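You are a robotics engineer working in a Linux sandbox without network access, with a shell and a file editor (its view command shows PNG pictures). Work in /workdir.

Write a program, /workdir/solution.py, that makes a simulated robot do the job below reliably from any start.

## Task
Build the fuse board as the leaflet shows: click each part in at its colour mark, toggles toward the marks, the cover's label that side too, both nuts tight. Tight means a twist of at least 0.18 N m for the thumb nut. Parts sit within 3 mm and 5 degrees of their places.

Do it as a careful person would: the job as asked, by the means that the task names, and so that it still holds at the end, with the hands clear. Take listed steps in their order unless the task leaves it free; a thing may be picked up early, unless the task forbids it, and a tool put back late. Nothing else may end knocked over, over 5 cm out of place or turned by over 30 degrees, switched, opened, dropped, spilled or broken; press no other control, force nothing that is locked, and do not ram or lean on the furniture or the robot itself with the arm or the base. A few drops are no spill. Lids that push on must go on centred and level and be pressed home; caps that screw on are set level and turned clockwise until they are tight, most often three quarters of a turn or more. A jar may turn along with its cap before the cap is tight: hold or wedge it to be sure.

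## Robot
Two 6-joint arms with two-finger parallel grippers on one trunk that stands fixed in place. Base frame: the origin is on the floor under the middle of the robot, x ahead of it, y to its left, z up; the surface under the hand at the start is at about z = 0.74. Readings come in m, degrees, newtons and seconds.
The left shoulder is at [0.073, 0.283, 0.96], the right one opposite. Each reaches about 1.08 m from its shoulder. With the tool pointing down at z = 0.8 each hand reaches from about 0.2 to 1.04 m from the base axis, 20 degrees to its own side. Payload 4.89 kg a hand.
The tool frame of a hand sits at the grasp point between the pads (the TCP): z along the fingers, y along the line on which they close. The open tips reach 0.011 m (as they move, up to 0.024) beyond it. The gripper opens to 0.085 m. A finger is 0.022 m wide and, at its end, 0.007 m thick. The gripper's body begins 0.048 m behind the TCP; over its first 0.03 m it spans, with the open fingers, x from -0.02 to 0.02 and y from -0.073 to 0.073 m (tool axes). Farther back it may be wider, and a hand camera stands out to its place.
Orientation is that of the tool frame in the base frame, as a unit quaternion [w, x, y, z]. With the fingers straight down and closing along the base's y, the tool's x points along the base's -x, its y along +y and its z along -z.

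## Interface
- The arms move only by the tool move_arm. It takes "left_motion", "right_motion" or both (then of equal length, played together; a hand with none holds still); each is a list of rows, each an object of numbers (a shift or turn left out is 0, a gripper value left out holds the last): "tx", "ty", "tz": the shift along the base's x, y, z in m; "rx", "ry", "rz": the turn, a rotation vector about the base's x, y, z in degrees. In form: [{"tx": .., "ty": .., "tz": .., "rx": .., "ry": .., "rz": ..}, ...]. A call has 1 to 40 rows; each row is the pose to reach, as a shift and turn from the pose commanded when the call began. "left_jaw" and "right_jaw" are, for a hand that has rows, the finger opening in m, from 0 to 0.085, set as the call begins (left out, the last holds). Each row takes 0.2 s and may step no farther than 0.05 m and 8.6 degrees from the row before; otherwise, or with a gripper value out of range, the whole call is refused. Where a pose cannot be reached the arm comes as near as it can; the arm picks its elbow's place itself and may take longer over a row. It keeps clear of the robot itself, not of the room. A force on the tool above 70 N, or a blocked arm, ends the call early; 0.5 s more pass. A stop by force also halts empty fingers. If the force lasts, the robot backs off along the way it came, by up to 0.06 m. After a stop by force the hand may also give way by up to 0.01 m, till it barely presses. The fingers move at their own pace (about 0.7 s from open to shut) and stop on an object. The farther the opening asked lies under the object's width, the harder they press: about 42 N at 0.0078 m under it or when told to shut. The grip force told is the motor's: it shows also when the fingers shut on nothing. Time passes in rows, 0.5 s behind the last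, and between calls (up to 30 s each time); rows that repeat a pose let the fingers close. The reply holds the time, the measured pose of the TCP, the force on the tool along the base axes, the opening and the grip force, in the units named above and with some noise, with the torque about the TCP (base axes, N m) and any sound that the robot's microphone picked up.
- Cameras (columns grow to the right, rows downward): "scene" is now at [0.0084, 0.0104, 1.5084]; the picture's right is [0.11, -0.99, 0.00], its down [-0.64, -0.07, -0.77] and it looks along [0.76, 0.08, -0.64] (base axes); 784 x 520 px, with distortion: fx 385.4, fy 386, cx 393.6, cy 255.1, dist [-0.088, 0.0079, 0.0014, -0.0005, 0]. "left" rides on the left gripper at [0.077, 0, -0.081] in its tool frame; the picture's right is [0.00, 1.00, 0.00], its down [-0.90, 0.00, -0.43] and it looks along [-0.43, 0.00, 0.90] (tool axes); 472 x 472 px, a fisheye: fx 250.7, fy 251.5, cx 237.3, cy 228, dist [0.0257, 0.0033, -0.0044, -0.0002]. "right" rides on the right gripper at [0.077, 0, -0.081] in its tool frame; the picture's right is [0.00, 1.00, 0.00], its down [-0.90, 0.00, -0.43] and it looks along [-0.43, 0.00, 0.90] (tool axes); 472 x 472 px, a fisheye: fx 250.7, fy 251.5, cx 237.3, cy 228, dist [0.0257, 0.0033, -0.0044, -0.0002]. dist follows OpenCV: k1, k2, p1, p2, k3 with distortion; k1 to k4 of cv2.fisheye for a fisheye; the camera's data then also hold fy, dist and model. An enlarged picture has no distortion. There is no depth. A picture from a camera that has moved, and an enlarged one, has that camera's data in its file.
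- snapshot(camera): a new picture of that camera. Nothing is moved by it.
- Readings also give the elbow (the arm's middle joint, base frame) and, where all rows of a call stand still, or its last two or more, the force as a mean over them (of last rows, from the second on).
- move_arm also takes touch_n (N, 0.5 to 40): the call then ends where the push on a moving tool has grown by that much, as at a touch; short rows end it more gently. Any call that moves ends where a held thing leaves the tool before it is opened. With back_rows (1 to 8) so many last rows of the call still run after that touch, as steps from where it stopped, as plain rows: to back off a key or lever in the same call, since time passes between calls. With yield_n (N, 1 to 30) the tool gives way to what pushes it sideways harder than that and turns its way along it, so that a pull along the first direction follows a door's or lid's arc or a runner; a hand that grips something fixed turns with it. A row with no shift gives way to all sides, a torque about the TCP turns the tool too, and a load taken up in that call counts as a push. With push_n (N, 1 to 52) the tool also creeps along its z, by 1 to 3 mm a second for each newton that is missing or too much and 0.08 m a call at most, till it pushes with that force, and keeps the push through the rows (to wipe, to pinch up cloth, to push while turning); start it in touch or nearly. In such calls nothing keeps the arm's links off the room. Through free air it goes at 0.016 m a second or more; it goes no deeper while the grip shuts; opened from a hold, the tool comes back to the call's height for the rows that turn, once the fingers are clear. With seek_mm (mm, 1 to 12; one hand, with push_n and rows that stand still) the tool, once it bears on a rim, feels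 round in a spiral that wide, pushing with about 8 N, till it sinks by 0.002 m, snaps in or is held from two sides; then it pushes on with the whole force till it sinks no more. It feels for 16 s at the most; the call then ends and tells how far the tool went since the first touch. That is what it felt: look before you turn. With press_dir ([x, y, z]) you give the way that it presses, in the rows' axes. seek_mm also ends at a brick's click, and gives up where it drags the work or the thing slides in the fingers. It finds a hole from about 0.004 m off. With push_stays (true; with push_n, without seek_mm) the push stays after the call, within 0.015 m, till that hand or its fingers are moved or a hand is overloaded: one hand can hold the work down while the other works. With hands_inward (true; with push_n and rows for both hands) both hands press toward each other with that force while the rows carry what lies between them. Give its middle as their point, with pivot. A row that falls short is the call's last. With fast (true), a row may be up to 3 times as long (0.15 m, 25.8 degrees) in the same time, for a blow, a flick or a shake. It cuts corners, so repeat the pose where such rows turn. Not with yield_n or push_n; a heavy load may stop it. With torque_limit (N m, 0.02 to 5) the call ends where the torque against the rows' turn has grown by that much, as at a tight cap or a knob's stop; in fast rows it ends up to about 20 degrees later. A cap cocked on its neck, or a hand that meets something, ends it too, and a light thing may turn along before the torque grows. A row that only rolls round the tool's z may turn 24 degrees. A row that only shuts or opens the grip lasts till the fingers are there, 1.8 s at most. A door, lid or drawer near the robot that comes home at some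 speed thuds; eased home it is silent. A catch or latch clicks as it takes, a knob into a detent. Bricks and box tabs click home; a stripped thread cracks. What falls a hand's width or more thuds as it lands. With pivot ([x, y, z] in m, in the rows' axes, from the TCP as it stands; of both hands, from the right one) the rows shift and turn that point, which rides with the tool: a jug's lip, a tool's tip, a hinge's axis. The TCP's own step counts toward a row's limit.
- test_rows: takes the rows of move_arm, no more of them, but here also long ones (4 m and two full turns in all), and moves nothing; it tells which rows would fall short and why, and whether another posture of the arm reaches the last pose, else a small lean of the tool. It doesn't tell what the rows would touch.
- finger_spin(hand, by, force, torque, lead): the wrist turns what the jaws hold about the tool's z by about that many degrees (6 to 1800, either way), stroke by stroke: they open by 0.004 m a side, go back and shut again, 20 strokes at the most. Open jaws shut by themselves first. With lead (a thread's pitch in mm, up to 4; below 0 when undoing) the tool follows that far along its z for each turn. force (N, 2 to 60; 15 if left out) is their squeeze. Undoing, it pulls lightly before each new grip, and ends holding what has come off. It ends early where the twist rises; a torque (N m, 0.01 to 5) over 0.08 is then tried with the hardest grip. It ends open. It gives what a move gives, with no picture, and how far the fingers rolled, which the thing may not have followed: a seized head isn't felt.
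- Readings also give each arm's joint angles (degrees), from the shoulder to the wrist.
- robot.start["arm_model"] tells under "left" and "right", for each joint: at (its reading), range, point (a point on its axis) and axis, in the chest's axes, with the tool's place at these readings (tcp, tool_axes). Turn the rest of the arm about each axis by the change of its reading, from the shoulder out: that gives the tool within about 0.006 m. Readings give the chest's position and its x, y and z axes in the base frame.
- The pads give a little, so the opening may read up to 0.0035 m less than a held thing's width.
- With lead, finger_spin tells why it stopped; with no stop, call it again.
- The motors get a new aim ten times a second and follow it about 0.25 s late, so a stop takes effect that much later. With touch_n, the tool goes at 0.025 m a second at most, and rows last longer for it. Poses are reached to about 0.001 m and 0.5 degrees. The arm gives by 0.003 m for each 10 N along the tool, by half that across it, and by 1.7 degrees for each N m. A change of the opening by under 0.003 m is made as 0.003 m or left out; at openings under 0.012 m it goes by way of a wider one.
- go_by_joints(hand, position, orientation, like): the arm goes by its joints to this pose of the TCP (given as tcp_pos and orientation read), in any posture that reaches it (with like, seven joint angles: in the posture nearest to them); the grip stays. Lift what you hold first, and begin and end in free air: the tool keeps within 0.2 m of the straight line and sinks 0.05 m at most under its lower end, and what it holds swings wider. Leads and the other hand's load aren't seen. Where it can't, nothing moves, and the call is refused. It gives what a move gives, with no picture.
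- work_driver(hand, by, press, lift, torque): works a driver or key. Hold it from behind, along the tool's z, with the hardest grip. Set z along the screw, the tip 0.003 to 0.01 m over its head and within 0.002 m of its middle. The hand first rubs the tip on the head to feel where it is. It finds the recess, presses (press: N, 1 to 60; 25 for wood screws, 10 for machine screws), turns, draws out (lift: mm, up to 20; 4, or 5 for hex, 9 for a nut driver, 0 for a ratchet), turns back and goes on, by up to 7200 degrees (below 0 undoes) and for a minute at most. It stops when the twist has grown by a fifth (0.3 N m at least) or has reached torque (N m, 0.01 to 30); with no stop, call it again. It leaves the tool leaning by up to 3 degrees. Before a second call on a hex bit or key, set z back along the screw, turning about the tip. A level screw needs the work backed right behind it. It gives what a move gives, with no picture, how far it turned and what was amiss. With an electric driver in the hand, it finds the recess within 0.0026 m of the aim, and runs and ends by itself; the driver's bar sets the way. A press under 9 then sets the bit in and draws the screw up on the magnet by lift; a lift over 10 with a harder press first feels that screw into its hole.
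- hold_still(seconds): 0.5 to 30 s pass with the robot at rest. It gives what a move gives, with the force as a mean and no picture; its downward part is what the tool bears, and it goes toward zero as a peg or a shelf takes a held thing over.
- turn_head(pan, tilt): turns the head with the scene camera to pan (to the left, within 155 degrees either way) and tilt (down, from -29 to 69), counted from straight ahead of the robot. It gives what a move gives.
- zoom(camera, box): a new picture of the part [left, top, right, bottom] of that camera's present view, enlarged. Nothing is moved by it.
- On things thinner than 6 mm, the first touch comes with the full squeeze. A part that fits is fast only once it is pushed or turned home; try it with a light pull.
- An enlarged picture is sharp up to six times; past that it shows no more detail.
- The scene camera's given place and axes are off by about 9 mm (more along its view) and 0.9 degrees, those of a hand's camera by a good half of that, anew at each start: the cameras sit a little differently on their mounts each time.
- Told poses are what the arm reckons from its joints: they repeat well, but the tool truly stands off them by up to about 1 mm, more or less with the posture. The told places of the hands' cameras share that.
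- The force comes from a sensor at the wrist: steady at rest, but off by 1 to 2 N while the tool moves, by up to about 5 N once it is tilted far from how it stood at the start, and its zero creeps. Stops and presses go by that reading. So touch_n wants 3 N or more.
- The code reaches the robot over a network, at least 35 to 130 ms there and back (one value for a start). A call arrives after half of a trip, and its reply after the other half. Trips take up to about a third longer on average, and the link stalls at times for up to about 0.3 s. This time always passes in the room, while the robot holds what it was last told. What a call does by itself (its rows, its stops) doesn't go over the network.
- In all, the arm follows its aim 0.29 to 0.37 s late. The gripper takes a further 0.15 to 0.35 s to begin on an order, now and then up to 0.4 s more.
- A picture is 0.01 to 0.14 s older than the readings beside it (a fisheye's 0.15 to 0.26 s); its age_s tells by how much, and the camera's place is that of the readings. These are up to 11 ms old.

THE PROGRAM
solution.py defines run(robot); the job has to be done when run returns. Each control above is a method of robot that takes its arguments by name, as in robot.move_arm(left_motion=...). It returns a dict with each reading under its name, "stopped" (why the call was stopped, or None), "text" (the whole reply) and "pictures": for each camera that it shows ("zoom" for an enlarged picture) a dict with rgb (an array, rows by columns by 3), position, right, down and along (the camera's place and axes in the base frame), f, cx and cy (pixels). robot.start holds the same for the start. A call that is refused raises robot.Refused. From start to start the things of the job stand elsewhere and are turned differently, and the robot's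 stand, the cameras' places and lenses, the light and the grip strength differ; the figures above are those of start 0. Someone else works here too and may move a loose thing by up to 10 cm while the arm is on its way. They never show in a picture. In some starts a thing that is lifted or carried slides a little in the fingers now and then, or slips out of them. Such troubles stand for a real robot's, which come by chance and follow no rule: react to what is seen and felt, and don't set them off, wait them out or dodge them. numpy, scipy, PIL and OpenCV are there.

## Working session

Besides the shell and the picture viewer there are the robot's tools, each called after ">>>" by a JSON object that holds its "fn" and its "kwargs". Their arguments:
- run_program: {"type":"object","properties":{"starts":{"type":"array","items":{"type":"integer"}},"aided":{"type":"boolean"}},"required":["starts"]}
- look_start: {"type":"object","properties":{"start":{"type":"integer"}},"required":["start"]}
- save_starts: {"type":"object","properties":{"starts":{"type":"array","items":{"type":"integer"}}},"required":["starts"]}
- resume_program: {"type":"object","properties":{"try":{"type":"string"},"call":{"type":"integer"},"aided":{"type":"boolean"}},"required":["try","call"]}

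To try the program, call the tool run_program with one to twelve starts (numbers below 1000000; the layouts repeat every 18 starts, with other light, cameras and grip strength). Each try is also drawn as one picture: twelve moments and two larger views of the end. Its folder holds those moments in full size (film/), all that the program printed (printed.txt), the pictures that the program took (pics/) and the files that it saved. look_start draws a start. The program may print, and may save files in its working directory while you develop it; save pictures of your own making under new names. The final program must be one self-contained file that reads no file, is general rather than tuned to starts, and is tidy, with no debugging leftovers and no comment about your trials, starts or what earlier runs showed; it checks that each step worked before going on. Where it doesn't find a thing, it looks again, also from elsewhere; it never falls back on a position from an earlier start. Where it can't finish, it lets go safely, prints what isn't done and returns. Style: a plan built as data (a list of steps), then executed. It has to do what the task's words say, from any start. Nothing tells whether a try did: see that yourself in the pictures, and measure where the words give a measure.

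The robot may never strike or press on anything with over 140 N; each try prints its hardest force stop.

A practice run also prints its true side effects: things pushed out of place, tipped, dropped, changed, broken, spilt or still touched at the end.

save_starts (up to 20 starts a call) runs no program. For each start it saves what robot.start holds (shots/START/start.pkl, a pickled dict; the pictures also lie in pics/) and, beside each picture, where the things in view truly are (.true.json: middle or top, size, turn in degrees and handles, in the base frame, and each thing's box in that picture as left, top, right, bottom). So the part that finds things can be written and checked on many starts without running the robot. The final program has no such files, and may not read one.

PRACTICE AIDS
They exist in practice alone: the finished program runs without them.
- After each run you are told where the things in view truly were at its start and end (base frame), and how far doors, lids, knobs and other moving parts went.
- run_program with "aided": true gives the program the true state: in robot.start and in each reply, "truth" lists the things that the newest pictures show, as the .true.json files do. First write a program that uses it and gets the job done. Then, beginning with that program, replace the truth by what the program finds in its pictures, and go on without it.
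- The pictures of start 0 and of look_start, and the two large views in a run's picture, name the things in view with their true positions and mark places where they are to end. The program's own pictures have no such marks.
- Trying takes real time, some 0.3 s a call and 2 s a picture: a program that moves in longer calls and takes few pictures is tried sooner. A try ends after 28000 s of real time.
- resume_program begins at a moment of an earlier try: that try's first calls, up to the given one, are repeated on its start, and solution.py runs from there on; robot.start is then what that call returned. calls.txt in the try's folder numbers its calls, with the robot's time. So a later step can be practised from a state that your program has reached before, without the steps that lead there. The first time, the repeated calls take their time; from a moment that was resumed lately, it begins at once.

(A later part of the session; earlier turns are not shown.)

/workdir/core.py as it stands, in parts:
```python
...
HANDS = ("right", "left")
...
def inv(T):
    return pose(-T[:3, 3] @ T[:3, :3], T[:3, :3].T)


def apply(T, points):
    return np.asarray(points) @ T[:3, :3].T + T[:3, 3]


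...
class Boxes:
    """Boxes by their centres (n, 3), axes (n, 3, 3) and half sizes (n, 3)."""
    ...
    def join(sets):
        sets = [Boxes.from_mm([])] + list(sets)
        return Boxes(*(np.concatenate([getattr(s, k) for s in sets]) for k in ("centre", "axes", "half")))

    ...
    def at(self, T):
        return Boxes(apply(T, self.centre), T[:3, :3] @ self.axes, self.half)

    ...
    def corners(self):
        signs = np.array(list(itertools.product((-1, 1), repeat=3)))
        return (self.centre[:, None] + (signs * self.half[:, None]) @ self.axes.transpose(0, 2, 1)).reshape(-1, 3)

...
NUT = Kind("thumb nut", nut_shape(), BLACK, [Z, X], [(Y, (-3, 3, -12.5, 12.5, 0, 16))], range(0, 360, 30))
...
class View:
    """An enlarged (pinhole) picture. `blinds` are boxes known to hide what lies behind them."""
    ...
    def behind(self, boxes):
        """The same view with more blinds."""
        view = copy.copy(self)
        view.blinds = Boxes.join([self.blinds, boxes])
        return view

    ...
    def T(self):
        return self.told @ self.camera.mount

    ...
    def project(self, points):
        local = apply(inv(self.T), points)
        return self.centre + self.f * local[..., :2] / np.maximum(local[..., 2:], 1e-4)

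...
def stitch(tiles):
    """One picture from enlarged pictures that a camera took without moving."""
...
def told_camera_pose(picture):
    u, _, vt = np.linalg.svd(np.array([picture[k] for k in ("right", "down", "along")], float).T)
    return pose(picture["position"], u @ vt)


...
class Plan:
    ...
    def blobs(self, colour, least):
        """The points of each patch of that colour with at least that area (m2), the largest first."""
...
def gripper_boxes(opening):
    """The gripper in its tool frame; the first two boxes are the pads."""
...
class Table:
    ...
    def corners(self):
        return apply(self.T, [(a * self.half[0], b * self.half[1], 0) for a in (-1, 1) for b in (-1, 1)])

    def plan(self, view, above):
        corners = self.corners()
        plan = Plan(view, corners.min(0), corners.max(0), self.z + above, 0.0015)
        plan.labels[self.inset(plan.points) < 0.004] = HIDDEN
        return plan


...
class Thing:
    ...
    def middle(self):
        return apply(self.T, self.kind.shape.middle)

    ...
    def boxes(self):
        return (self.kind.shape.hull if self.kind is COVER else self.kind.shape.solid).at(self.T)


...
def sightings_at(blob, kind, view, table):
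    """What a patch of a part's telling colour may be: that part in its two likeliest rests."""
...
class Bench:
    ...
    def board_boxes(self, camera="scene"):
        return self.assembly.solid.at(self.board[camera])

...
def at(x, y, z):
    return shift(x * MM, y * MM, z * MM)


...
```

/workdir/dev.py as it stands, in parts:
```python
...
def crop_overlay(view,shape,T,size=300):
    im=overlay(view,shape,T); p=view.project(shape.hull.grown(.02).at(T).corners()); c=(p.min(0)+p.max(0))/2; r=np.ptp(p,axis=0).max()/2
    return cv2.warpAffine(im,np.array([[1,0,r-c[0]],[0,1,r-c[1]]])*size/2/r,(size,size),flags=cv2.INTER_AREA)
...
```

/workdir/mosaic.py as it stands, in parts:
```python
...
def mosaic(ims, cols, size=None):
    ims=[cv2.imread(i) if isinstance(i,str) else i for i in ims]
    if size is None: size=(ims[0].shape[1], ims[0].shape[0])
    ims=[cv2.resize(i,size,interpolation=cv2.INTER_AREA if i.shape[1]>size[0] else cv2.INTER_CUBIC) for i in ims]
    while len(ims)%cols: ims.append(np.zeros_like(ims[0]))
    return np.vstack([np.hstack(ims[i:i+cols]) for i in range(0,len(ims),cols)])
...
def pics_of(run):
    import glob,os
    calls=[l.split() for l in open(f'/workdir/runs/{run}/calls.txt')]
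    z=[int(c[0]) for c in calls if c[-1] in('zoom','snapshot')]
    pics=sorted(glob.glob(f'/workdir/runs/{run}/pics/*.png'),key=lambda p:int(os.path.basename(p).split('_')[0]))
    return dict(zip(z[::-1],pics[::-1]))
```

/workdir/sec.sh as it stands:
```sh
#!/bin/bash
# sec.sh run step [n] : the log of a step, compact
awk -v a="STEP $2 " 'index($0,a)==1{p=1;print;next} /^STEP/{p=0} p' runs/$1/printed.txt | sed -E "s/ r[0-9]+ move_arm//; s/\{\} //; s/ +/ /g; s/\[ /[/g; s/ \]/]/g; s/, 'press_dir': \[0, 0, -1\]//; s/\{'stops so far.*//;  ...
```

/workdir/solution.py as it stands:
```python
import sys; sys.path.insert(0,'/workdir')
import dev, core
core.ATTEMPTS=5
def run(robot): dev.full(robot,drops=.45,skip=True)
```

```bash
cd /workdir && ./sec.sh 015_start20 0 | head -42 | cut -c1-130; for s in 20 22 24 29 33 34; do echo $s $(grep "fit examine_board" runs/015_start$s/printed.txt | grep -o "sup[0-9.]*" | cut -c6- | tr '\n' ' '); done
```

```text
STEP 0 neutral bar
PLAN neutral bar 1.5s left cost4.2 w56 lean 55->35 tcp[0. 15.6 24.5] from [0.935 0.145] to [0.649 0.263] up[0 0 1]
 #116 t102.0 left n22 {left_jaw: 0.067} p[0.9174 0.1271 0.849] F[2.1 -2.5 -1.7] o0.0672 
 fit examine #117 d[-0.55 -0.24 0.36 0.01 -0.52 -0.] sup0.82 n122 col[0.95 1.] f698
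 #118 t105.4 left n3 {touch_n: 5} p[0.9173 0.1273 0.7912] F[2.3 -2.5 -1.9] o0.0672 
 #119 t107.5 left n2 {touch_n: 5} p[0.9176 0.1249 0.7666] F[2.7 -2.2 -1.3] o0.0672 {the left forearm leant on something, up to 19 
 #120 t108.7 left n2 {touch_n: 5} p[0.9171 0.1254 0.765] F[2.2 -2.1 -1.4] o0.0672 {the left forearm leant on something, up to 34 N
 #121 t109.9 left n2 {touch_n: 5} p[0.9167 0.1265 0.7642] F[2.5 -2.4 -1.6] o0.0672 {the left forearm leant on something, up to 54 
 #122 t111.4 left n1 {left_jaw: 0.044} p[0.9172 0.1249 0.763] F[2.7 -2.7 -1.5] o0.056 {the left forearm leant on something, up to 
 #123 t113.0 left n4 p[0.9166 0.1326 0.8472] F[2.4 -2.1 -2.9] o0.056 {the left forearm leant on something, up to 51 N: , hardest p
 #124 t113.9 left n1 p[0.9168 0.1247 0.8589] F[1.9 -2.6 -2.8] o0.056 {hardest press of base, trunk or arm so far: 54 N}
 #125 t119.5 left n24 p[0.7082 0.2195 0.8695] F[1. -2.8 -1.2] o0.056 {hardest press of base, trunk or arm so far: 54 N}
 #126 t122.3 left n10 p[0.6496 0.2458 0.8606] F[1. -3. -1.1] o0.056 {hardest press of base, trunk or arm so far: 54 N}
 fit refine #127 d[1.4 0.51 -1.56 0.6 -0.01 0.01] sup0.76 n143 col[0.85 0.99] f460
 #128 t127.1 left n4 {touch_n: 5} p[0.651 0.2461 0.77] F[0.5 -3.1 -0.6] o0.056 {hardest press of base, trunk or arm so far: 54 N}
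 #129 t129.2 left n7 {touch_n: 3} p[0.6507 0.2458 0.7658] F[1. -2.7 0.4] o0.056 TOUCH@7
 #130 t130.6 left n1 {left_jaw: 0.067} p[0.6507 0.2457 0.7658] F[0.8 -2.9 -0.2] o0.0668 {hardest press of base, trunk or arm so fa
 #131 t132.2 left n4 p[0.6506 0.2458 0.8545] F[0.5 -3. -1.1] o0.0668 {hardest press of base, trunk or arm so far: 54 N}
PLAN neutral bar 0.0s left cost0.9 w56 lean 0->0 tcp[0. 0. 27.8] from [0.649 0.263] to [0.833 0.126] up[0 0 1] F
 #132 t134.7 left n9 {left_jaw: 0.067} p[0.6498 0.263 0.8501] F[0. -0.4 -0.1] o0.0668 {hardest press of base, trunk or arm so far:
 fit examine #133 d[-0.63 -0.16 -0.49 -0.02 0.02 -0.4] sup0.96 n170 col[0.79 1.] f664
 #134 t137.9 left n3 {touch_n: 5} p[0.6499 0.2638 0.7963] F[0.5 0. 0.7] o0.0668 {hardest press of base, trunk or arm so far: 54 N}
 #135 t140.1 left n2 {touch_n: 5} p[0.6497 0.2637 0.7651] F[0.2 -0.1 0.7] o0.0668 {hardest press of base, trunk or arm so far: 54 
 #136 t141.7 left n1 {left_jaw: 0.044} p[0.6497 0.2637 0.7656] F[-0.2 0.2 1.2] o0.056 {hardest press of base, trunk or arm so far:
 #137 t143.2 left n4 p[0.6493 0.264 0.8616] F[0.6 -0.1 -1.4] o0.056 {hardest press of base, trunk or arm so far: 54 N}
 #138 t147.0 left n15 p[0.8326 0.1256 0.8611] F[-0.3 0.3 -0.4] o0.056 {hardest press of base, trunk or arm so far: 54 N}
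 fit refine #139 d[1.5 1.27 -0.08 0.3 0.02 0.03] sup0.89 n153 col[0.89 0.99] f408
 fit examine_board #141 d[2.13 -0.9 0.02 0.01 -0. -0.41] sup0.54 n469 col[0.83 0.97] f361
 #142 t151.7 left n4 {touch_n: 5} p[0.8325 0.1227 0.7786] F[-0.1 -0.2 -0.3] o0.056 {hardest press of base, trunk or arm so far: 54
 fit refine #143 d[0.18 0.36 0.12 0.58 -0.01 0.04] sup0.86 n153 col[0.87 0.98] f404
 #144 t153.2 left n3 p[0.8326 0.1215 0.7784] F[0.4 0.2 0.1] o0.056 {hardest press of base, trunk or arm so far: 54 N}
 #145 t154.9 left n5 p[0.8327 0.1215 0.7763] F[-0.7 0.5 4.2] o0.056 {hardest press of base, trunk or arm so far: 54 N}
 #146 t156.7 left n5 p[0.8327 0.1216 0.7762] F[-2.9 1.4 11.5] o0.056 {hardest press of base, trunk or arm so far: 54 N}
 #147 t158.4 left n5 p[0.8328 0.1217 0.7761] F[-5.2 2.3 18.9] o0.056 {hardest press of base, trunk or arm so far: 54 N}
 #148 t160.2 left n5 p[0.8332 0.122 0.7756] F[-7.7 3.8 25.7] o0.056 {hardest press of base, trunk or arm so far: 54 N}
 #149 t161.9 left n5 p[0.8334 0.1221 0.7747] F[-6. 3.8 28.2] o0.0564 {hardest press of base, trunk or arm so far: 54 N}
 #150 t163.7 left n5 p[0.8337 0.1222 0.7713] F[-7.6 6.1 30.3] o0.0572 {hardest press of base, trunk or arm so far: 54 N}
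 #151 t165.4 left n5 p[0.8338 0.1221 0.7709] F[-9.1 6.4 35.9] o0.0572 {hardest press of base, trunk or arm so far: 54 N}
 #152 t167.2 left n5 p[0.8339 0.1221 0.7705] F[-10.2 6.2 43.2] o0.0576 {hardest press of base, trunk or arm so far: 54 N}
 #153 t168.5 left n5 p[0.8344 0.1221 0.7704] F[-1.9 -0.3 2.7] o0.0572 stopped in row 4 (left hand): the force on the tool passed i
 #154 t171.0 left n9 {push_n: 2} p[0.8351 0.1224 0.7704] F[1.3 0.7 2.3] o0.0576 {hardest press of base, trunk or arm so far: 54 N,
 #155 t172.6 left n4 p[0.8345 0.1221 0.861] F[0.4 -0.2 -0.8] o0.0576 {hardest press of base, trunk or arm so far: 54 N, stops so f
20 54 98 97 97 81 83 77 77 80 73 71 78 66 65 80 53 67
22 98 00 89 86 78 80 81 73 73 28 46 67 57 47 73 58
24 98 98 88 91 94 91 83 77 46 76 60 39 67 51 38 38 27 29 34 43 35 42 32
29 00 96 95 77 82 72 83 81 79 77 70 69 42 44 47 70
33 00 94 95 76 39 39 96 84 86 81 53 50 52 42 48 85 84 36 40 43 39 43 47 58 41 38 52 33
34 96 88 94 81 81 80 78 75 67 74 76 60 64 38 40 42 41 33 82 61
```

```bash
cd /workdir && cat mosaic.py; grep -h -o "the [a-z]* [a-z ]* leant on something[^N]*N" runs/01[2345]*/printed.txt | sort | uniq -c; grep -l "leant on" runs/01[2345]*/printed.txt; ls runs/015_start29/pics | head -5; cat runs/015_start29/pics/100_zoom.json | head -c 600; ls runs/015_start29/pics | wc -l; grep -c "zoom\|snapshot" runs/015_start29/calls.txt; sed -n 1,3p runs/015_start29/calls.txt; df -h . | tail -1; du -sh runs
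```

```text
import sys, cv2, numpy as np
def mosaic(ims, cols, size=None):
    ims=[cv2.imread(i) if isinstance(i,str) else i for i in ims]
    if size is None: size=(ims[0].shape[1], ims[0].shape[0])
    ims=[cv2.resize(i,size,interpolation=cv2.INTER_AREA if i.shape[1]>size[0] else cv2.INTER_CUBIC) for i in ims]
    while len(ims)%cols: ims.append(np.zeros_like(ims[0]))
    return np.vstack([np.hstack(ims[i:i+cols]) for i in range(0,len(ims),cols)])
if __name__=='__main__':
    out,cols,w=sys.argv[1],int(sys.argv[2]),int(sys.argv[3])
    im=cv2.imread(sys.argv[4]); h=int(w*im.shape[0]/im.shape[1])
    cv2.imwrite(out,mosaic(sys.argv[4:],cols,(w,h)))
def pics_of(run):
    import glob,os
    calls=[l.split() for l in open(f'/workdir/runs/{run}/calls.txt')]
    z=[int(c[0]) for c in calls if c[-1] in('zoom','snapshot')]
    pics=sorted(glob.glob(f'/workdir/runs/{run}/pics/*.png'),key=lambda p:int(os.path.basename(p).split('_')[0]))
    return dict(zip(z[::-1],pics[::-1]))
      1 the left forearm leant on something, up to 19 N
      1 the left forearm leant on something, up to 34 N
      1 the left forearm leant on something, up to 51 N
      2 the left forearm leant on something, up to 54 N
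runs/015_start20/printed.txt
000_left.json
000_left.png
000_right.json
000_right.png
000_scene.json
{"position": [0.6413, -0.2438, 1.1622], "right": [-0.0002, 1.0, 0.0025], "down": [0.9034, -0.001, 0.4289], "along": [0.4289, 0.0023, -0.9034], "f": 643.6, "cx": 240.7, "cy": 720.1, "age_s": 0.202}4570
2282
1 2.3 s move_arm
2 4.7 s move_arm
3 5.9 s turn_head
/dev/vda        252G  7.5G   74G  10% /
6.1G	runs
```

```bash
cd /workdir && cat >> dev.py <<'EOF'
def last_ckpt(run,n):
    import glob
    f=[p for p in sorted(glob.glob(f'/workdir/runs/{run}/ck*.pkl')) if int(p[-8:-4])<=n][-1]
    return pickle.load(open(f,'rb'))[0]
def views_of(run,a,b,job):
    """stitched views of calls a..b: (last call, camera, view)"""
    import json,mosaic
    P=mosaic.pics_of(run); groups=[]
    for n in range(a,b+1):
        if n in P and 'zoom' in P[n]:
            d=json.load(open(P[n][:-3]+'json')); d['rgb']=cv2.imread(P[n])[...,::-1]
            if groups and groups[-1][-1][0]==n-1 and np.allclose(groups[-1][-1][1]['position'],d['position'],atol=1e-3): groups[-1].append((n,d))
            else: groups.append([(n,d)])
    import re
    hands={int(m[1]):m[2] for m in re.finditer(r'  #(\d+) t\S+ r\d+ move_arm (\w+)',open(f'/workdir/runs/{run}/printed.txt').read())}
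    out=[]
    for g in groups:
        d=g[0][1]; cam='scene' if d['position'][2]>1.4 else hands.get(g[0][0]-1) or HANDS[bool(apply(inv(job.bench.table.T),d['position'])[1]>0)]
        blinds=Boxes.join([]) if cam=='scene' else gripper_boxes(.085).at(told_camera_pose(d)@inv(job.rig.perch[cam]))
        out.append((g[-1][0],cam,View(stitch([d for _,d in g]),job.rig.cameras[cam],blinds)))
    return out
PALETTE=np.array([(120,90,60),(255,255,255),(0,0,0),(0,0,255),(0,140,255),(0,255,255),(0,200,0),(255,0,0),(150,150,150),(255,0,255),(0,180,200)],np.uint8)
def draw_boxes(im,view,boxes,colour=(0,255,0)):
    for c in view.project(boxes.corners()).reshape(-1,8,2):
        for i in range(8):
            for bit in (1,2,4):
                if not i&bit: cv2.line(im,tuple(np.int32(np.clip(c[i],-9e3,9e3)).tolist()),tuple(np.int32(np.clip(c[i|bit],-9e3,9e3)).tolist()),colour,1)
    return im
EOF
cat > t8.py <<'EOF'
from dev import *
run='015_start22'; job=last_ckpt(run,850); b=job.bench
V=views_of(run,853,890,job); print([(n,c,v.size) for n,c,v in V])
ims=[]
for n,c,v in V[1:3]+V[4:5]:
    im=draw_boxes(v.rgb[...,::-1].astype(np.uint8).copy(),v,b.table.leaflet)
    p=v.project(np.array([[.996,-.02,.75]]))[0].astype(int); ims.append(cv2.warpAffine(im,np.array([[1.,0,200-p[0]],[0,1,200-p[1]]]),(400,400)))
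print(b.table.leaflet.corners().round(3))
run='015_start29'; job=last_ckpt(run,462); b=job.bench
V=views_of(run,462,500,job); print([(n,c,v.size) for n,c,v in V]); print([(t.middle.round(3)) for t in b.loose if t.kind is NUT])
ims2=[]
for n,c,v in V[2:4]:
    pl=b.table.plan(v.behind(Boxes.join([b.table.leaflet,b.board_boxes()]+[t.boxes for t in b.loose if t.kind is not NUT])),.015)
    B=pl.blobs(BLACK,100e-6); print(n,[(x.mean(0)[:2].round(2).tolist(),len(x)) for x in B])
    ims2.append(cv2.resize(PALETTE[pl.labels][::-1,::-1],(600,310),interpolation=cv2.INTER_NEAREST))
cv2.imwrite('v/a.jpg',np.vstack([np.hstack(ims),np.hstack(ims2)]))
EOF
python3 t8.py; grep -n "HUNT #5[0-9][0-9] thumb" runs/015_start29/printed.txt
```

```text
[(853, 'scene', array([783, 521])), (860, 'right', array([1377,  831])), (867, 'right', array([1377,  831])), (875, 'left', array([1377,  831])), (882, 'left', array([1378,  830])), (889, 'scene', array([2286,  878]))]
[[ 1.028 -0.107  0.739]
 [ 1.169 -0.107  1.004]
 [ 1.027  0.311  0.739]
 [ 1.168  0.311  1.004]
 [ 1.116 -0.107  0.692]
 [ 1.257 -0.107  0.957]
 [ 1.116  0.311  0.692]
 [ 1.256  0.311  0.957]]
[(462, 'scene', array([783, 521])), (469, 'right', array([1376,  859])), (476, 'right', array([1374,  857])), (484, 'left', array([1377,  856])), (491, 'left', array([1377,  857])), (498, 'scene', array([2262,  915])), (500, 'right', array([472, 472]))]
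[array([0.521, 0.167, 0.748]), array([0.452, 0.171, 0.748])]
476 [([0.95, -0.42], 127)]
484 [([0.94, 0.18], 1173), ([0.5, 0.3], 901), ([0.52, 0.16], 218)]
240:HUNT #515 thumb nut at [0.696 0.291 0.777] views4 guesses3 2.1s none
241:HUNT #524 thumb nut at [0.53  0.152 0.759] views4 guesses8 2.0s FOUND thumb n [-1  0 -1][0 0 1][-0. -0.  1.]
```

View /workdir/v/a.jpg

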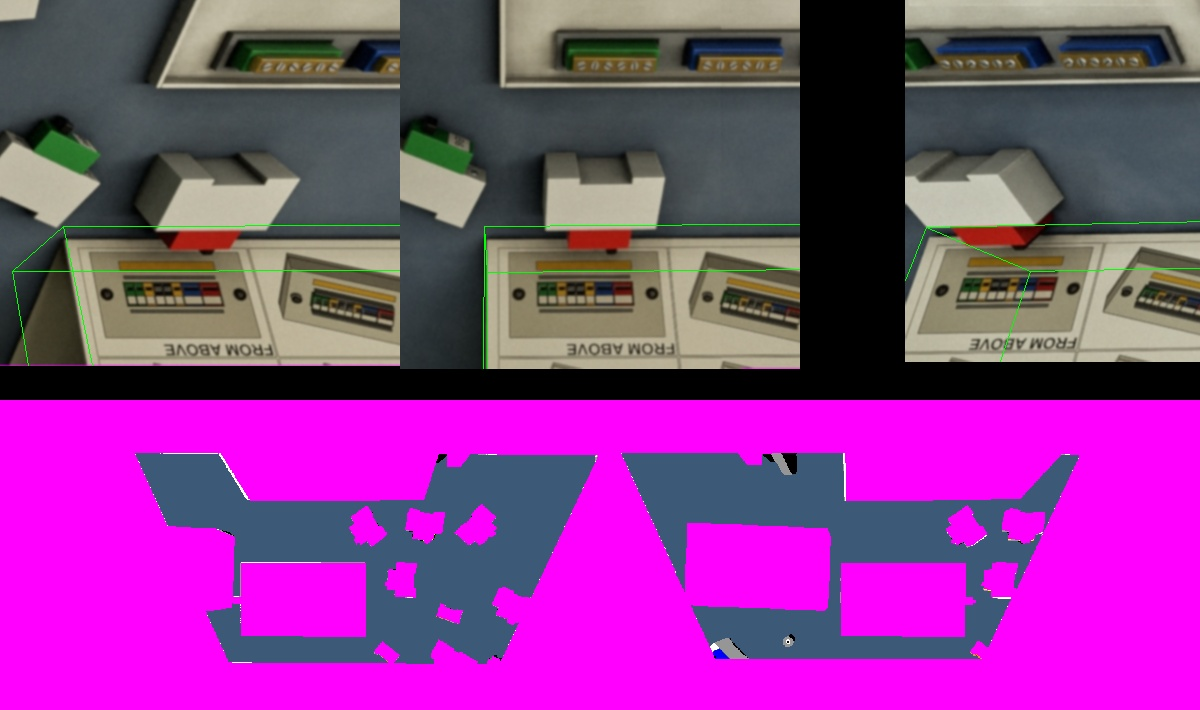

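```bash
cd /workdir && cat > t8.py <<'EOF'
from dev import *
run='015_start29'; job=last_ckpt(run,462); b=job.bench
n,c,v=views_of(run,477,484,job)[-1]
v=v.behind(Boxes.join([b.table.leaflet,b.board_boxes()]+[t.boxes for t in b.loose if t.kind is not NUT]))
blob=b.table.plan(v,.015).blobs(BLACK,100e-6)[2]; print(blob.mean(0),v.eye)
ims=[]
for s in sightings_at(blob,NUT,v,b.table): print(s.score,s.thing.middle,s.thing.T[2,:3]); ims.append(crop_overlay(v,NUT.shape,s.thing.T))
for run,f in (('015_start20','1290'),('015_start29','2550')):
    import glob
    H=[p for p in sorted(glob.glob(f'runs/{run}/h*.pkl')) if int(f)<int(p[-8:-4])<int(f)+350]
    for p in H:
        bb,kind,place,views,truth=pickle.load(open(p,'rb'))
        d=min([np.linalg.norm(place-t['centre']) for t in truth if 'nut' in t['name']]+[9]); print(p[-9:],place.round(2),round(d,3),end='; ')
        if d<.04: ims.append(cv2.imread(p[:-3]+'jpg'))
    print()
ims+=[cv2.resize(cv2.imread(f),(300,300)) for f in sorted(glob.glob('runs/015_start20/f12*examine*.jpg'))[-1:]+sorted(glob.glob('runs/015_start24/f0[23][0-9][0-9]_examine.jpg'))[-4:]]
print([i.shape for i in ims])
row=np.hstack(ims); row=np.hstack([row,np.zeros((300,-row.shape[1]%1200,3),np.uint8)])
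cv2.imwrite('v/a.jpg',np.vstack(np.split(row,row.shape[1]//1200,1)))
EOF
python3 t8.py; ./sec.sh 015_start24 1 "grep -v ^.#" | tail -22 | cut -c1-150
```

```text
[0.5239 0.1645 0.7551] [0.6464 0.0233 1.1575]
0.5850914744659981 [0.5212 0.1673 0.7481] [ 0.0001 -0.0002  1.    ]
0 [0.5228 0.1653 0.7521] [1. 0. 0.]
h1342.pkl [0.79 0.06 0.82] 0.103; h1351.pkl [ 0.86 -0.04  0.78] 0.038; h1366.pkl [ 0.78 -0.1   0.76] 0.109; h1397.pkl [0.74 0.14 0.81] 0.054; h1406.pkl [1.05 0.35 0.75] 0.335; h1421.pkl [ 0.91 -0.03  0.76] 0.086; h1430.pkl [0.51 0.59 0.74] 0.486; h1497.pkl [0.74 0.05 0.81] 0.133; h1509.pkl [ 0.53 -0.37  0.75] 0.469; h1521.pkl [ 0.54 -0.62  0.75] 0.662; h1533.pkl [ 0.53 -0.2   0.75] 0.359; h1553.pkl [ 0.86 -0.01  0.76] 0.062; h1562.pkl [0.81 0.   0.82] 0.047; h1574.pkl [0.79 0.1  0.82] 0.085; h1583.pkl [0.53 0.11 0.76] 0.257; h1601.pkl [0.53 0.26 0.76] 0.257; h1614.pkl [0.54 0.21 0.75] 0.236; h1624.pkl [0.86 0.17 0.75] 0.107; 
h2601.pkl [ 0.59 -0.1   0.82] 0.132; h2610.pkl [ 0.59 -0.16  0.82] 0.189; h2625.pkl [ 0.61 -0.26  0.76] 0.287; h2634.pkl [ 0.71 -0.24  0.76] 0.287; h2658.pkl [ 0.59 -0.03  0.83] 0.07; h2681.pkl [ 0.4  -0.02  0.75] 0.002; h2690.pkl [0.37 0.44 0.74] 0.455; h2759.pkl [ 0.38 -0.47  0.75] 0.459; h2768.pkl [ 0.38 -0.52  0.75] 0.503; h2783.pkl [ 0.38 -0.3   0.75] 0.285; h2798.pkl [ 0.64 -0.13  0.82] 0.157; h2807.pkl [ 0.38 -0.16  0.76] 0.149; h2819.pkl [ 0.71 -0.15  0.76] 0.209; h2832.pkl [ 0.64 -0.04  0.82] 0.077; h2845.pkl [ 0.71 -0.07  0.76] 0.145; h2858.pkl [0.38 0.12 0.76] 0.139; h2870.pkl [0.71 0.02 0.76] 0.1; h2879.pkl [0.39 0.08 0.75] 0.099; 
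[(300, 300, 3), (300, 300, 3), (300, 1200, 3), (300, 1200, 3), (300, 300, 3), (300, 300, 3), (300, 300, 3), (300, 300, 3), (300, 300, 3)]
HUNT #229 neutral bar at [0.785 0.007 0.764] views4 guesses4 1.7s FOUND neutral [-2 -2 -1][0 -1 0][-0.32 -0.94 -0.09]
 survey #178-229 missing [] askew [neutral bar]
PLAN neutral bar 3.7s left cost7.1 w27 lean 10->10 tcp[-3.7 -20.7 13.4] from [0.786 -0.003] to [0.626 0.006] up[0 -1 0]
 fit examine #231 d[0.27 -0.23 -0.51 0.02 -0.33 0.27] sup0.99 n129 col[0.95 1.] f765
 fit refine #238 d[0.53 0.12 -1.5 -0.03 -0.18 -0.04] sup0.81 n117 col[0.93 0.99] f579
PLAN neutral bar 1.5s right cost4.3 w56 lean 30->60 tcp[0. -17.3 21.7] from [0.626 0.006] to [0.617 0.016] up[0 0 1]
 fit examine #245 d[0.72 0.74 -0.84 -0.05 0.15 0.01] sup0.97 n168 col[0.83 1.] f572
neutral bar: the right hand did not arrive (stopped in row 4 (right hand): the held thing left the tool; the commanded pose is now the measured one)
 survey #257-293 missing [] askew []
PLAN neutral bar 3.8s right cost7.3 w14 lean 45->45 tcp[-8.1 0. -0.3] from [0.622 0.01] to [0.63 0.016] up[-1 0 0]
 fit examine #295 d[1.85 0.27 -0. -0.02 0. 0.22] sup0.16 n97 col[0.73 1.] f484
neutral bar: the neutral bar is not where it was
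 survey #303-339 missing [] askew []
PLAN neutral bar 0.9s left cost4.4 w14 lean 45->45 tcp[-8.5 0. 27.] from [0.638 0.031] to [0.617 0.016] up[0 0 1]
 fit examine #341 d[-0. 0.51 -0.06 1.16 0. -0.] sup0.35 n48 col[0.72 1.] f892
neutral bar: the fingers did not close on it
 survey #353-389 missing [] askew []
PLAN neutral bar 0.6s right cost4.3 w14 lean 45->45 tcp[8.5 0. 27.] from [0.629 0.085] to [0.617 0.016] up[0 0 1]
 fit examine #391 d[-0.06 3.01 -0.74 8.07 0.01 -0.01] sup0.11 n149 col[-0.45 1.] f503
neutral bar: the neutral bar is not where it was
GIVEUP the neutral bar could not be fitted
CKPT 391 done 1 rss 254
```

View /workdir/v/a.jpg

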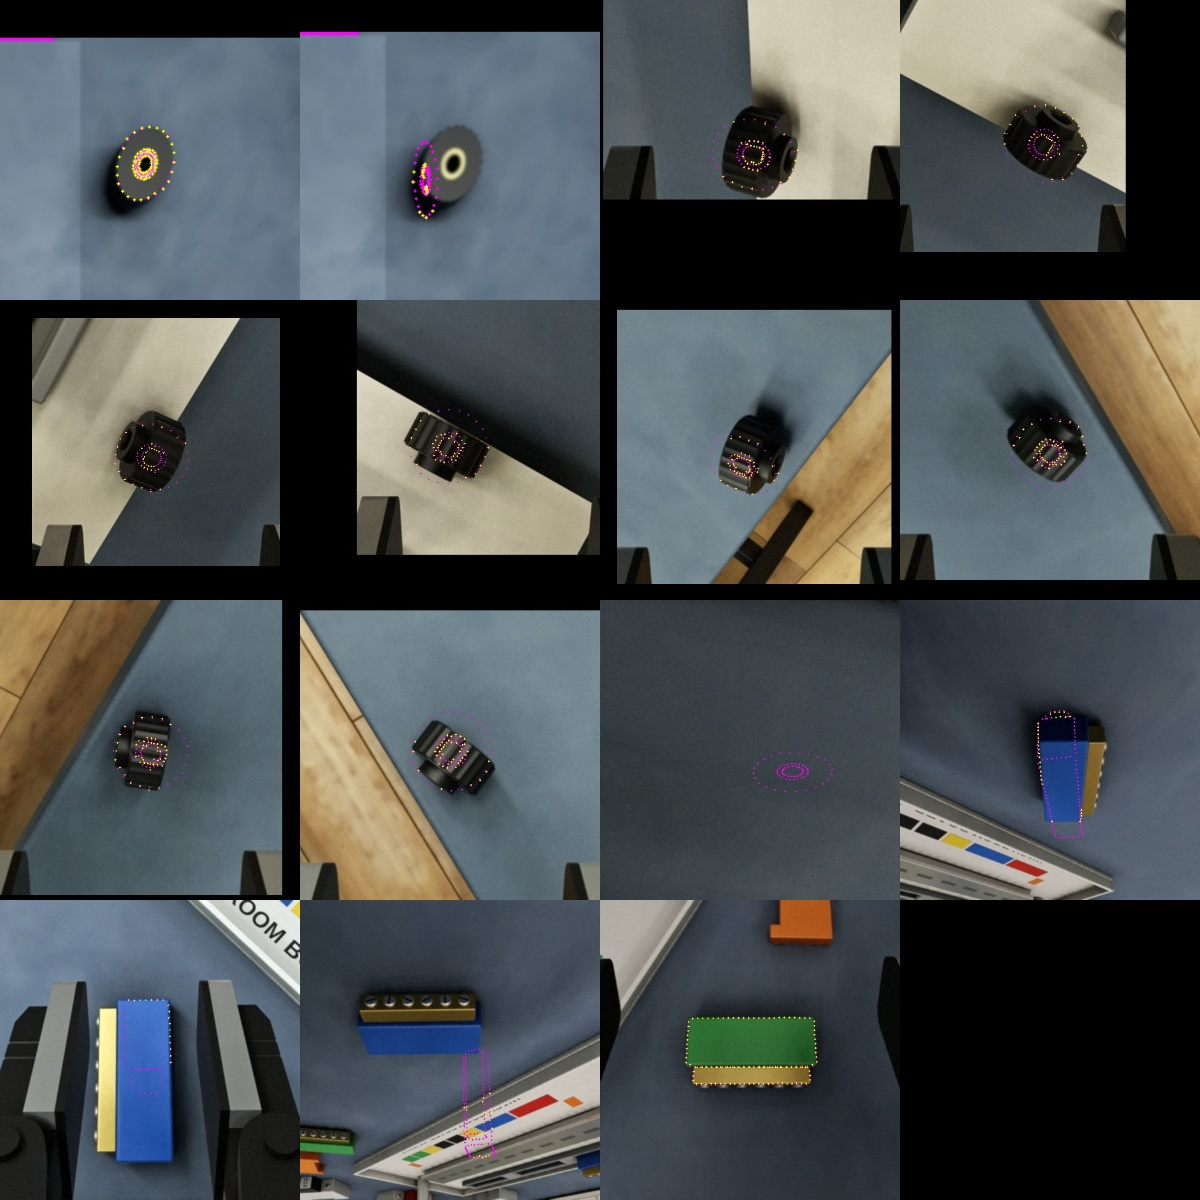

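```bash
cd /workdir && for s in 22 34; do grep -B5 "no free way" runs/015_start$s/printed.txt | cut -c1-150; done; grep -h -B4 -A1 "passed its limit" runs/015_start24/printed.txt runs/015_start22/printed.txt | sed -E "s/ r[0-9]+ move_arm//; s/ +/ /g; s/M\[[^]]*\]//; s/stopped in row (.).*limit at ([0-9]+).*/STOP\1 \2/" | cut -c1-110; python3 -c "
import cv2,numpy as np
cv2.imwrite('v/a.jpg',np.vstack([cv2.imread(f'runs/015_start{s}/h{n:04}.jpg') for s,n in ((29,1449),(33,1168))]))"
```

```text
   fit examine #1747 d[-0.37  0.3   0.17  0.05  0.04 -0.29] sup0.72 n239 col[0.7 1. ] f428
  #1748 t2304.8 r2116 move_arm right n2 {'touch_n': 5} p[ 0.6688 -0.0517  0.8375] F[ 0.2 -0.8  0.2] M[0.12 0.05 0.  ] o0.0559  
  #1749 t2306.9 r2117 move_arm right n2 {'touch_n': 5} p[ 0.6678 -0.0519  0.8067] F[ 0.3 -0.5  0.2] M[0.09 0.07 0.  ] o0.0559  
  #1750 t2308.8 r2119 move_arm right n1 {'right_jaw': 0.0329} p[ 0.6679 -0.052   0.8068] F[ 0.2 -0.8  0.4] M[0.09 0.05 0.01] o0.0448  
  #1751 t2310.3 r2120 move_arm right n4 {} p[ 0.6674 -0.0521  0.9014] F[ 0.3 -0.8 -0.9] M[ 0.12  0.08 -0.01] o0.0448  
black breaker: no free way for the right hand
   fit examine #266 d[ 0.01 -0.08 -0.63 -0.08  0.01  0.2 ] sup0.73 n170 col[0.75 1.  ] f703
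  #267 t296.9 r314 move_arm right n3 {'touch_n': 5} p[ 0.6266 -0.1083  0.8027] F[ 0.6 -0.3  0.6] M[0.04 0.1  0.02] o0.0677  
  #268 t298.9 r315 move_arm right n2 {'touch_n': 5} p[ 0.6263 -0.1086  0.7718] F[-0.3 -1.1  1. ] M[ 0.16 -0.05  0.02] o0.0677  
  #269 t300.4 r317 move_arm right n1 {'right_jaw': 0.044} p[ 0.6264 -0.1086  0.7721] F[-0.2 -1.1  1.5] M[ 0.17 -0.05  0.03] o0.056  
  #270 t301.9 r318 move_arm right n4 {} p[ 0.6267 -0.1085  0.8681] F[ 0.   0.3 -0.7] M[-0.06  0.02  0.  ] o0.056  
neutral bar: no free way for the right hand
 #736 t974.8 right n5 {} p[ 0.7713 -0.0306 0.8187] F[-1.4 -2.7 22.2]  o0.0449 
 #737 t976.5 right n5 {} p[ 0.7712 -0.0306 0.8184] F[-2.7 -3.1 26.3]  o0.0449 
 #738 t978.2 right n5 {} p[ 0.7709 -0.0308 0.818 ] F[-4.5 -4.2 33.8]  o0.0449 
 #739 t980.0 right n5 {} p[ 0.7711 -0.0308 0.8176] F[-5.6 -4.7 39.7]  o0.0449 
 #740 t981.3 right n5 {} p[ 0.7702 -0.0306 0.8151] F[-5.2 -2.2 2.9]  o0.0449 STOP4 73
 #741 t983.8 right n9 {'push_n': 2, 'press_dir': [0, 0, -1]} p[ 0.7705 -0.0306 0.8151] F[-2.3 -1.2 -1.2]  o0.0
--
 #1029 t1360.9 right n5 {} p[ 0.7717 -0.0857 0.8185] F[-1.2 -1.5 10.9]  o0.0451 {'stops so far': '1, the harde
 #1030 t1362.6 right n5 {} p[ 0.7717 -0.0856 0.8184] F[-0.6 -1.7 19.8]  o0.0451 {'stops so far': '1, the harde
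 #1031 t1364.3 right n5 {} p[ 0.7718 -0.0856 0.8183] F[-2.3 -2.8 26.8]  o0.0451 {'stops so far': '1, the harde
 #1032 t1366.0 right n5 {} p[ 0.7716 -0.0855 0.8176] F[-3.8 -3.1 34.2]  o0.0451 {'stops so far': '1, the harde
 #1033 t1367.6 right n5 {} p[ 0.771 -0.0854 0.8149] F[-5.1 -1.6 4.8]  o0.0451 STOP5 87
 #1034 t1370.1 right n9 {'push_n': 2, 'press_dir': [0, 0, -1]} p[ 0.7713 -0.0854 0.8149] F[-1.1 -0.8 -0.2]  o0
--
 #2149 t2873.1 left n5 {} p[ 0.819 -0.0365 0.8189] F[-2.8 -3.8 10.5]  o0.0448 
 #2150 t2874.8 left n5 {} p[ 0.8187 -0.0366 0.8175] F[-1.6 -3.8 14.5]  o0.0448 
 #2151 t2876.5 left n5 {} p[ 0.819 -0.0366 0.8171] F[-5.9 -2.6 22.6]  o0.0448 
 #2152 t2878.2 left n5 {} p[ 0.8189 -0.0366 0.817 ] F[-4.4 -2.4 26.3]  o0.0448 
 #2153 t2879.2 left n5 {} p[ 0.819 -0.0363 0.8145] F[-3.6 0. 0.9]  o0.0448 STOP3 70
 #2154 t2881.7 left n9 {'push_n': 2, 'press_dir': [0, 0, -1]} p[ 0.8191 -0.0363 0.8145] F[-3.5 0. 2.9]  o0.044
--
 #2192 t2953.1 left n5 {} p[0.8193 0.1487 0.7707] F[ 0.6 0.7 15.2]  o0.05 {'stops so far': '1, the hardest at 
 #2193 t2954.8 left n5 {} p[0.8195 0.1486 0.7702] F[-2.7 1.5 23. ]  o0.05 {'stops so far': '1, the hardest at 
 #2194 t2956.4 left n5 {} p[0.8197 0.1486 0.7697] F[-7.6 0.3 31.7]  o0.05 {'stops so far': '1, the hardest at 
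 #2195 t2958.2 left n5 {} p[0.8198 0.1487 0.7695] F[-9.8 1. 39.4]  o0.05 {'stops so far': '1, the hardest at 7
 #2196 t2959.4 left n5 {} p[0.8199 0.1481 0.7651] F[-1.8 -0.1 3.3]  o0.05 STOP4 70
 #2197 t2961.9 left n9 {'push_n': 2, 'press_dir': [0, 0, -1]} p[0.8199 0.148 0.7651] F[-1.9 -2.5 1.9]  o0.05 {
```

```bash
cd /workdir && ls && wc -l src/* && cat build.py && cat src/00* src/10_geom.py
```

```text
__pycache__
build.py
core.py
dbg.py
dev.py
m1.pkl
m1.py
m2.py
m3.py
m4.py
m5.py
m6.py
m7.py
meas.py
mosaic.py
pics
runs
sec.sh
shots
slips.py
sol_batch.py
solution.py
src
src_013
start0
sum.sh
t1.py
t2.py
t3.py
t4.py
t5.py
t6.py
t7.py
t8.py
v
xlib.py
   174 src/10_geom.py
   106 src/20_shape.py
   115 src/25_parts.py
   326 src/30_vision.py
    86 src/40_arm.py
   150 src/45_rig.py
   197 src/50_survey.py
   105 src/55_askew.py
   171 src/60_grips.py
   276 src/70_bench.py
   329 src/80_job.py
  2035 total
import glob,sys
src=''.join(open(f).read() for f in sorted(glob.glob('/workdir/src/[0-9]*.py')))
open('/workdir/core.py','w').write(src)
if len(sys.argv)>1:
    open('/workdir/solution.py','w').write(src+''.join('\n\n'+open(f).read() for f in sys.argv[1:] if f!='-'))
import copy
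import functools
import itertools
from collections import namedtuple

import cv2
import numpy as np
from scipy.ndimage import gaussian_filter
from scipy.optimize import least_squares
from scipy.spatial.transform import Rotation

MM = 0.001
X, Y, Z = np.eye(3)
HANDS = ("right", "left")


class Setback(Exception):
    """A move did not work out; the step is begun again from a fresh look."""


class GiveUp(Exception):
    """The job cannot be carried on."""


# ---------------------------------------------------------------- poses (4 x 4 matrices, metres)

def pose(position=(0, 0, 0), axes=None):
    T = np.eye(4)
    T[:3, 3] = position
    if axes is not None:
        T[:3, :3] = axes
    return T


def shift(x=0.0, y=0.0, z=0.0):
    return pose((x, y, z))


def turn(axis, degrees):
    return pose(axes=cv2.Rodrigues(np.radians(degrees) * np.asarray(axis, float))[0])


def twist(v):
    """The pose for a shift v[:3] and a rotation vector v[3:]."""
    return pose(v[:3], cv2.Rodrigues(np.array(v[3:], float))[0])


def inv(T):
    return pose(-T[:3, 3] @ T[:3, :3], T[:3, :3].T)


def apply(T, points):
    return np.asarray(points) @ T[:3, :3].T + T[:3, 3]


def rotvec(T):
    return Rotation.from_matrix(T[:3, :3]).as_rotvec()


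def apart(A, B):
    """Distance (m) and angle (degrees) between two poses."""
    return np.linalg.norm(A[:3, 3] - B[:3, 3]), np.degrees(np.linalg.norm(rotvec(inv(A) @ B)))


def between(A, B, share):
    """The pose that share of the straight way from A to B."""
    axes = twist(np.r_[0, 0, 0, share * rotvec(B @ inv(A))])[:3, :3] @ A[:3, :3]
    return pose(A[:3, 3] + share * (B[:3, 3] - A[:3, 3]), axes)


def raised(T, height):
    return shift(z=height) @ T


def heading(v):
    return np.degrees(np.arctan2(v[1], v[0]))


def unit(v):
    return v / np.maximum(np.linalg.norm(v, axis=-1, keepdims=True), 1e-12)


def dots(a, b):
    return np.einsum("...i,...i->...", a, b)


# ---------------------------------------------------------------- sets of boxes

class Boxes:
    """Boxes by their centres (n, 3), axes (n, 3, 3) and half sizes (n, 3)."""

    def __init__(self, centre, axes, half):
        self.centre, self.axes, self.half = centre, axes, half

    @staticmethod
    def from_mm(spans):
        """From rows of x0, x1, y0, y1, z0, z1 in millimetres."""
        s = np.array([row[:6] for row in spans], float).reshape(-1, 3, 2) * MM
        return Boxes(s.mean(2), np.tile(np.eye(3), (len(s), 1, 1)), abs(s[..., 1] - s[..., 0]) / 2)

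    @staticmethod
    def join(sets):
        sets = [Boxes.from_mm([])] + list(sets)
        return Boxes(*(np.concatenate([getattr(s, k) for s in sets]) for k in ("centre", "axes", "half")))

    def __len__(self):
        return len(self.centre)

    def __getitem__(self, which):
        return Boxes(self.centre[which], self.axes[which], self.half[which])

    def at(self, T):
        return Boxes(apply(T, self.centre), T[:3, :3] @ self.axes, self.half)

    def grown(self, by):
        return Boxes(self.centre, self.axes, self.half + by)

    def corners(self):
        signs = np.array(list(itertools.product((-1, 1), repeat=3)))
        return (self.centre[:, None] + (signs * self.half[:, None]) @ self.axes.transpose(0, 2, 1)).reshape(-1, 3)

    def lowest(self):
        return (self.centre[:, 2] - dots(abs(self.axes[:, 2]), self.half)).min()

    def distances(self, points):
        """(boxes, points): how far each point lies outside each box."""
        local = (points[None] - self.centre[:, None]) @ self.axes
        return np.linalg.norm(np.maximum(abs(local) - self.half[:, None], 0), axis=2)

    def entries(self, eye, rays):
        """(boxes, rays): at which multiple of each ray from the eye it enters each box, or inf."""
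        start = np.einsum("nij,ni->nj", self.axes, eye - self.centre)[:, :, None]
        rate = 1 / (self.axes.transpose(0, 2, 1) @ rays.T + 1e-15)
        middle, reach = -start * rate, self.half[:, :, None] * abs(rate)
        near, far = (middle - reach).max(1), (middle + reach).min(1)
        return np.where((near < far) & (near > 0), near, np.inf)

    def nearest(self, eye, rays):
        """At which multiple each ray from the eye first meets a box, or inf."""
        nearest = np.full(len(rays), np.inf)
        if len(rays):
            ahead, toward = unit(rays.mean(0)), self.centre - eye
            spread = np.arccos(np.clip((unit(rays) @ ahead).min(), -1, 1))
            size = np.linalg.norm(self.half, axis=1) / np.linalg.norm(toward, axis=1)
            near = (size >= 1) | (np.arccos(np.clip(unit(toward) @ ahead, -1, 1)) < spread + np.arcsin(np.minimum(size, 1)))
            for k in range(0, len(rays), 4000):
                nearest[k:k + 4000] = self[near].entries(eye, rays[k:k + 4000]).min(0, initial=np.inf)
        return nearest

    def gaps(self, other, offsets=np.zeros((1, 3)), sweep=np.zeros(3), most=0.01):
        """For each offset of this set, swept along a vector: how far it stays from the other set.

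        This is a lower bound (by separating axes), and at most `most`.
        """
        centre, offsets = self.centre + offsets.mean(0) + sweep / 2, offsets - offsets.mean(0)
        slack = most + np.linalg.norm(offsets, axis=1).max()
        j, i = np.nonzero(other.distances(centre) < np.linalg.norm(self.half, axis=1) + np.linalg.norm(sweep) / 2 + slack)
        a, b = self.axes[i].transpose(0, 2, 1), other.axes[j].transpose(0, 2, 1)
        ways = np.concatenate([a, b, np.cross(a[:, :, None], b[:, None]).reshape(-1, 9, 3)], 1)
        ways = unit(np.concatenate([ways, np.cross(ways[:, :6], unit(sweep))], 1) + 1e-9 * Z)
        reach = (dots(abs(ways @ self.axes[i]), self.half[i, None]) + abs(ways @ sweep) / 2
                 + dots(abs(ways @ other.axes[j]), other.half[j, None]))
        along = dots(ways, (centre[i] - other.centre[j])[:, None])
        near = (abs(along) - reach).max(1) < slack
        gaps = abs(along[near, :, None] + ways[near] @ offsets.T) - reach[near, :, None]
        return gaps.max(1).min(0, initial=most)

    def clears(self, other, sweep=np.zeros(3)):
        return self.gaps(other, sweep=sweep, most=MM)[0] > 0

    def hull(self):
        """One box, along the frame's axes, round them all."""
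        low, high = self.corners().min(0), self.corners().max(0)
        return Boxes((low + high)[None] / 2, np.eye(3)[None], (high - low)[None] / 2)cat: 'src/00*': No such file or directory
```

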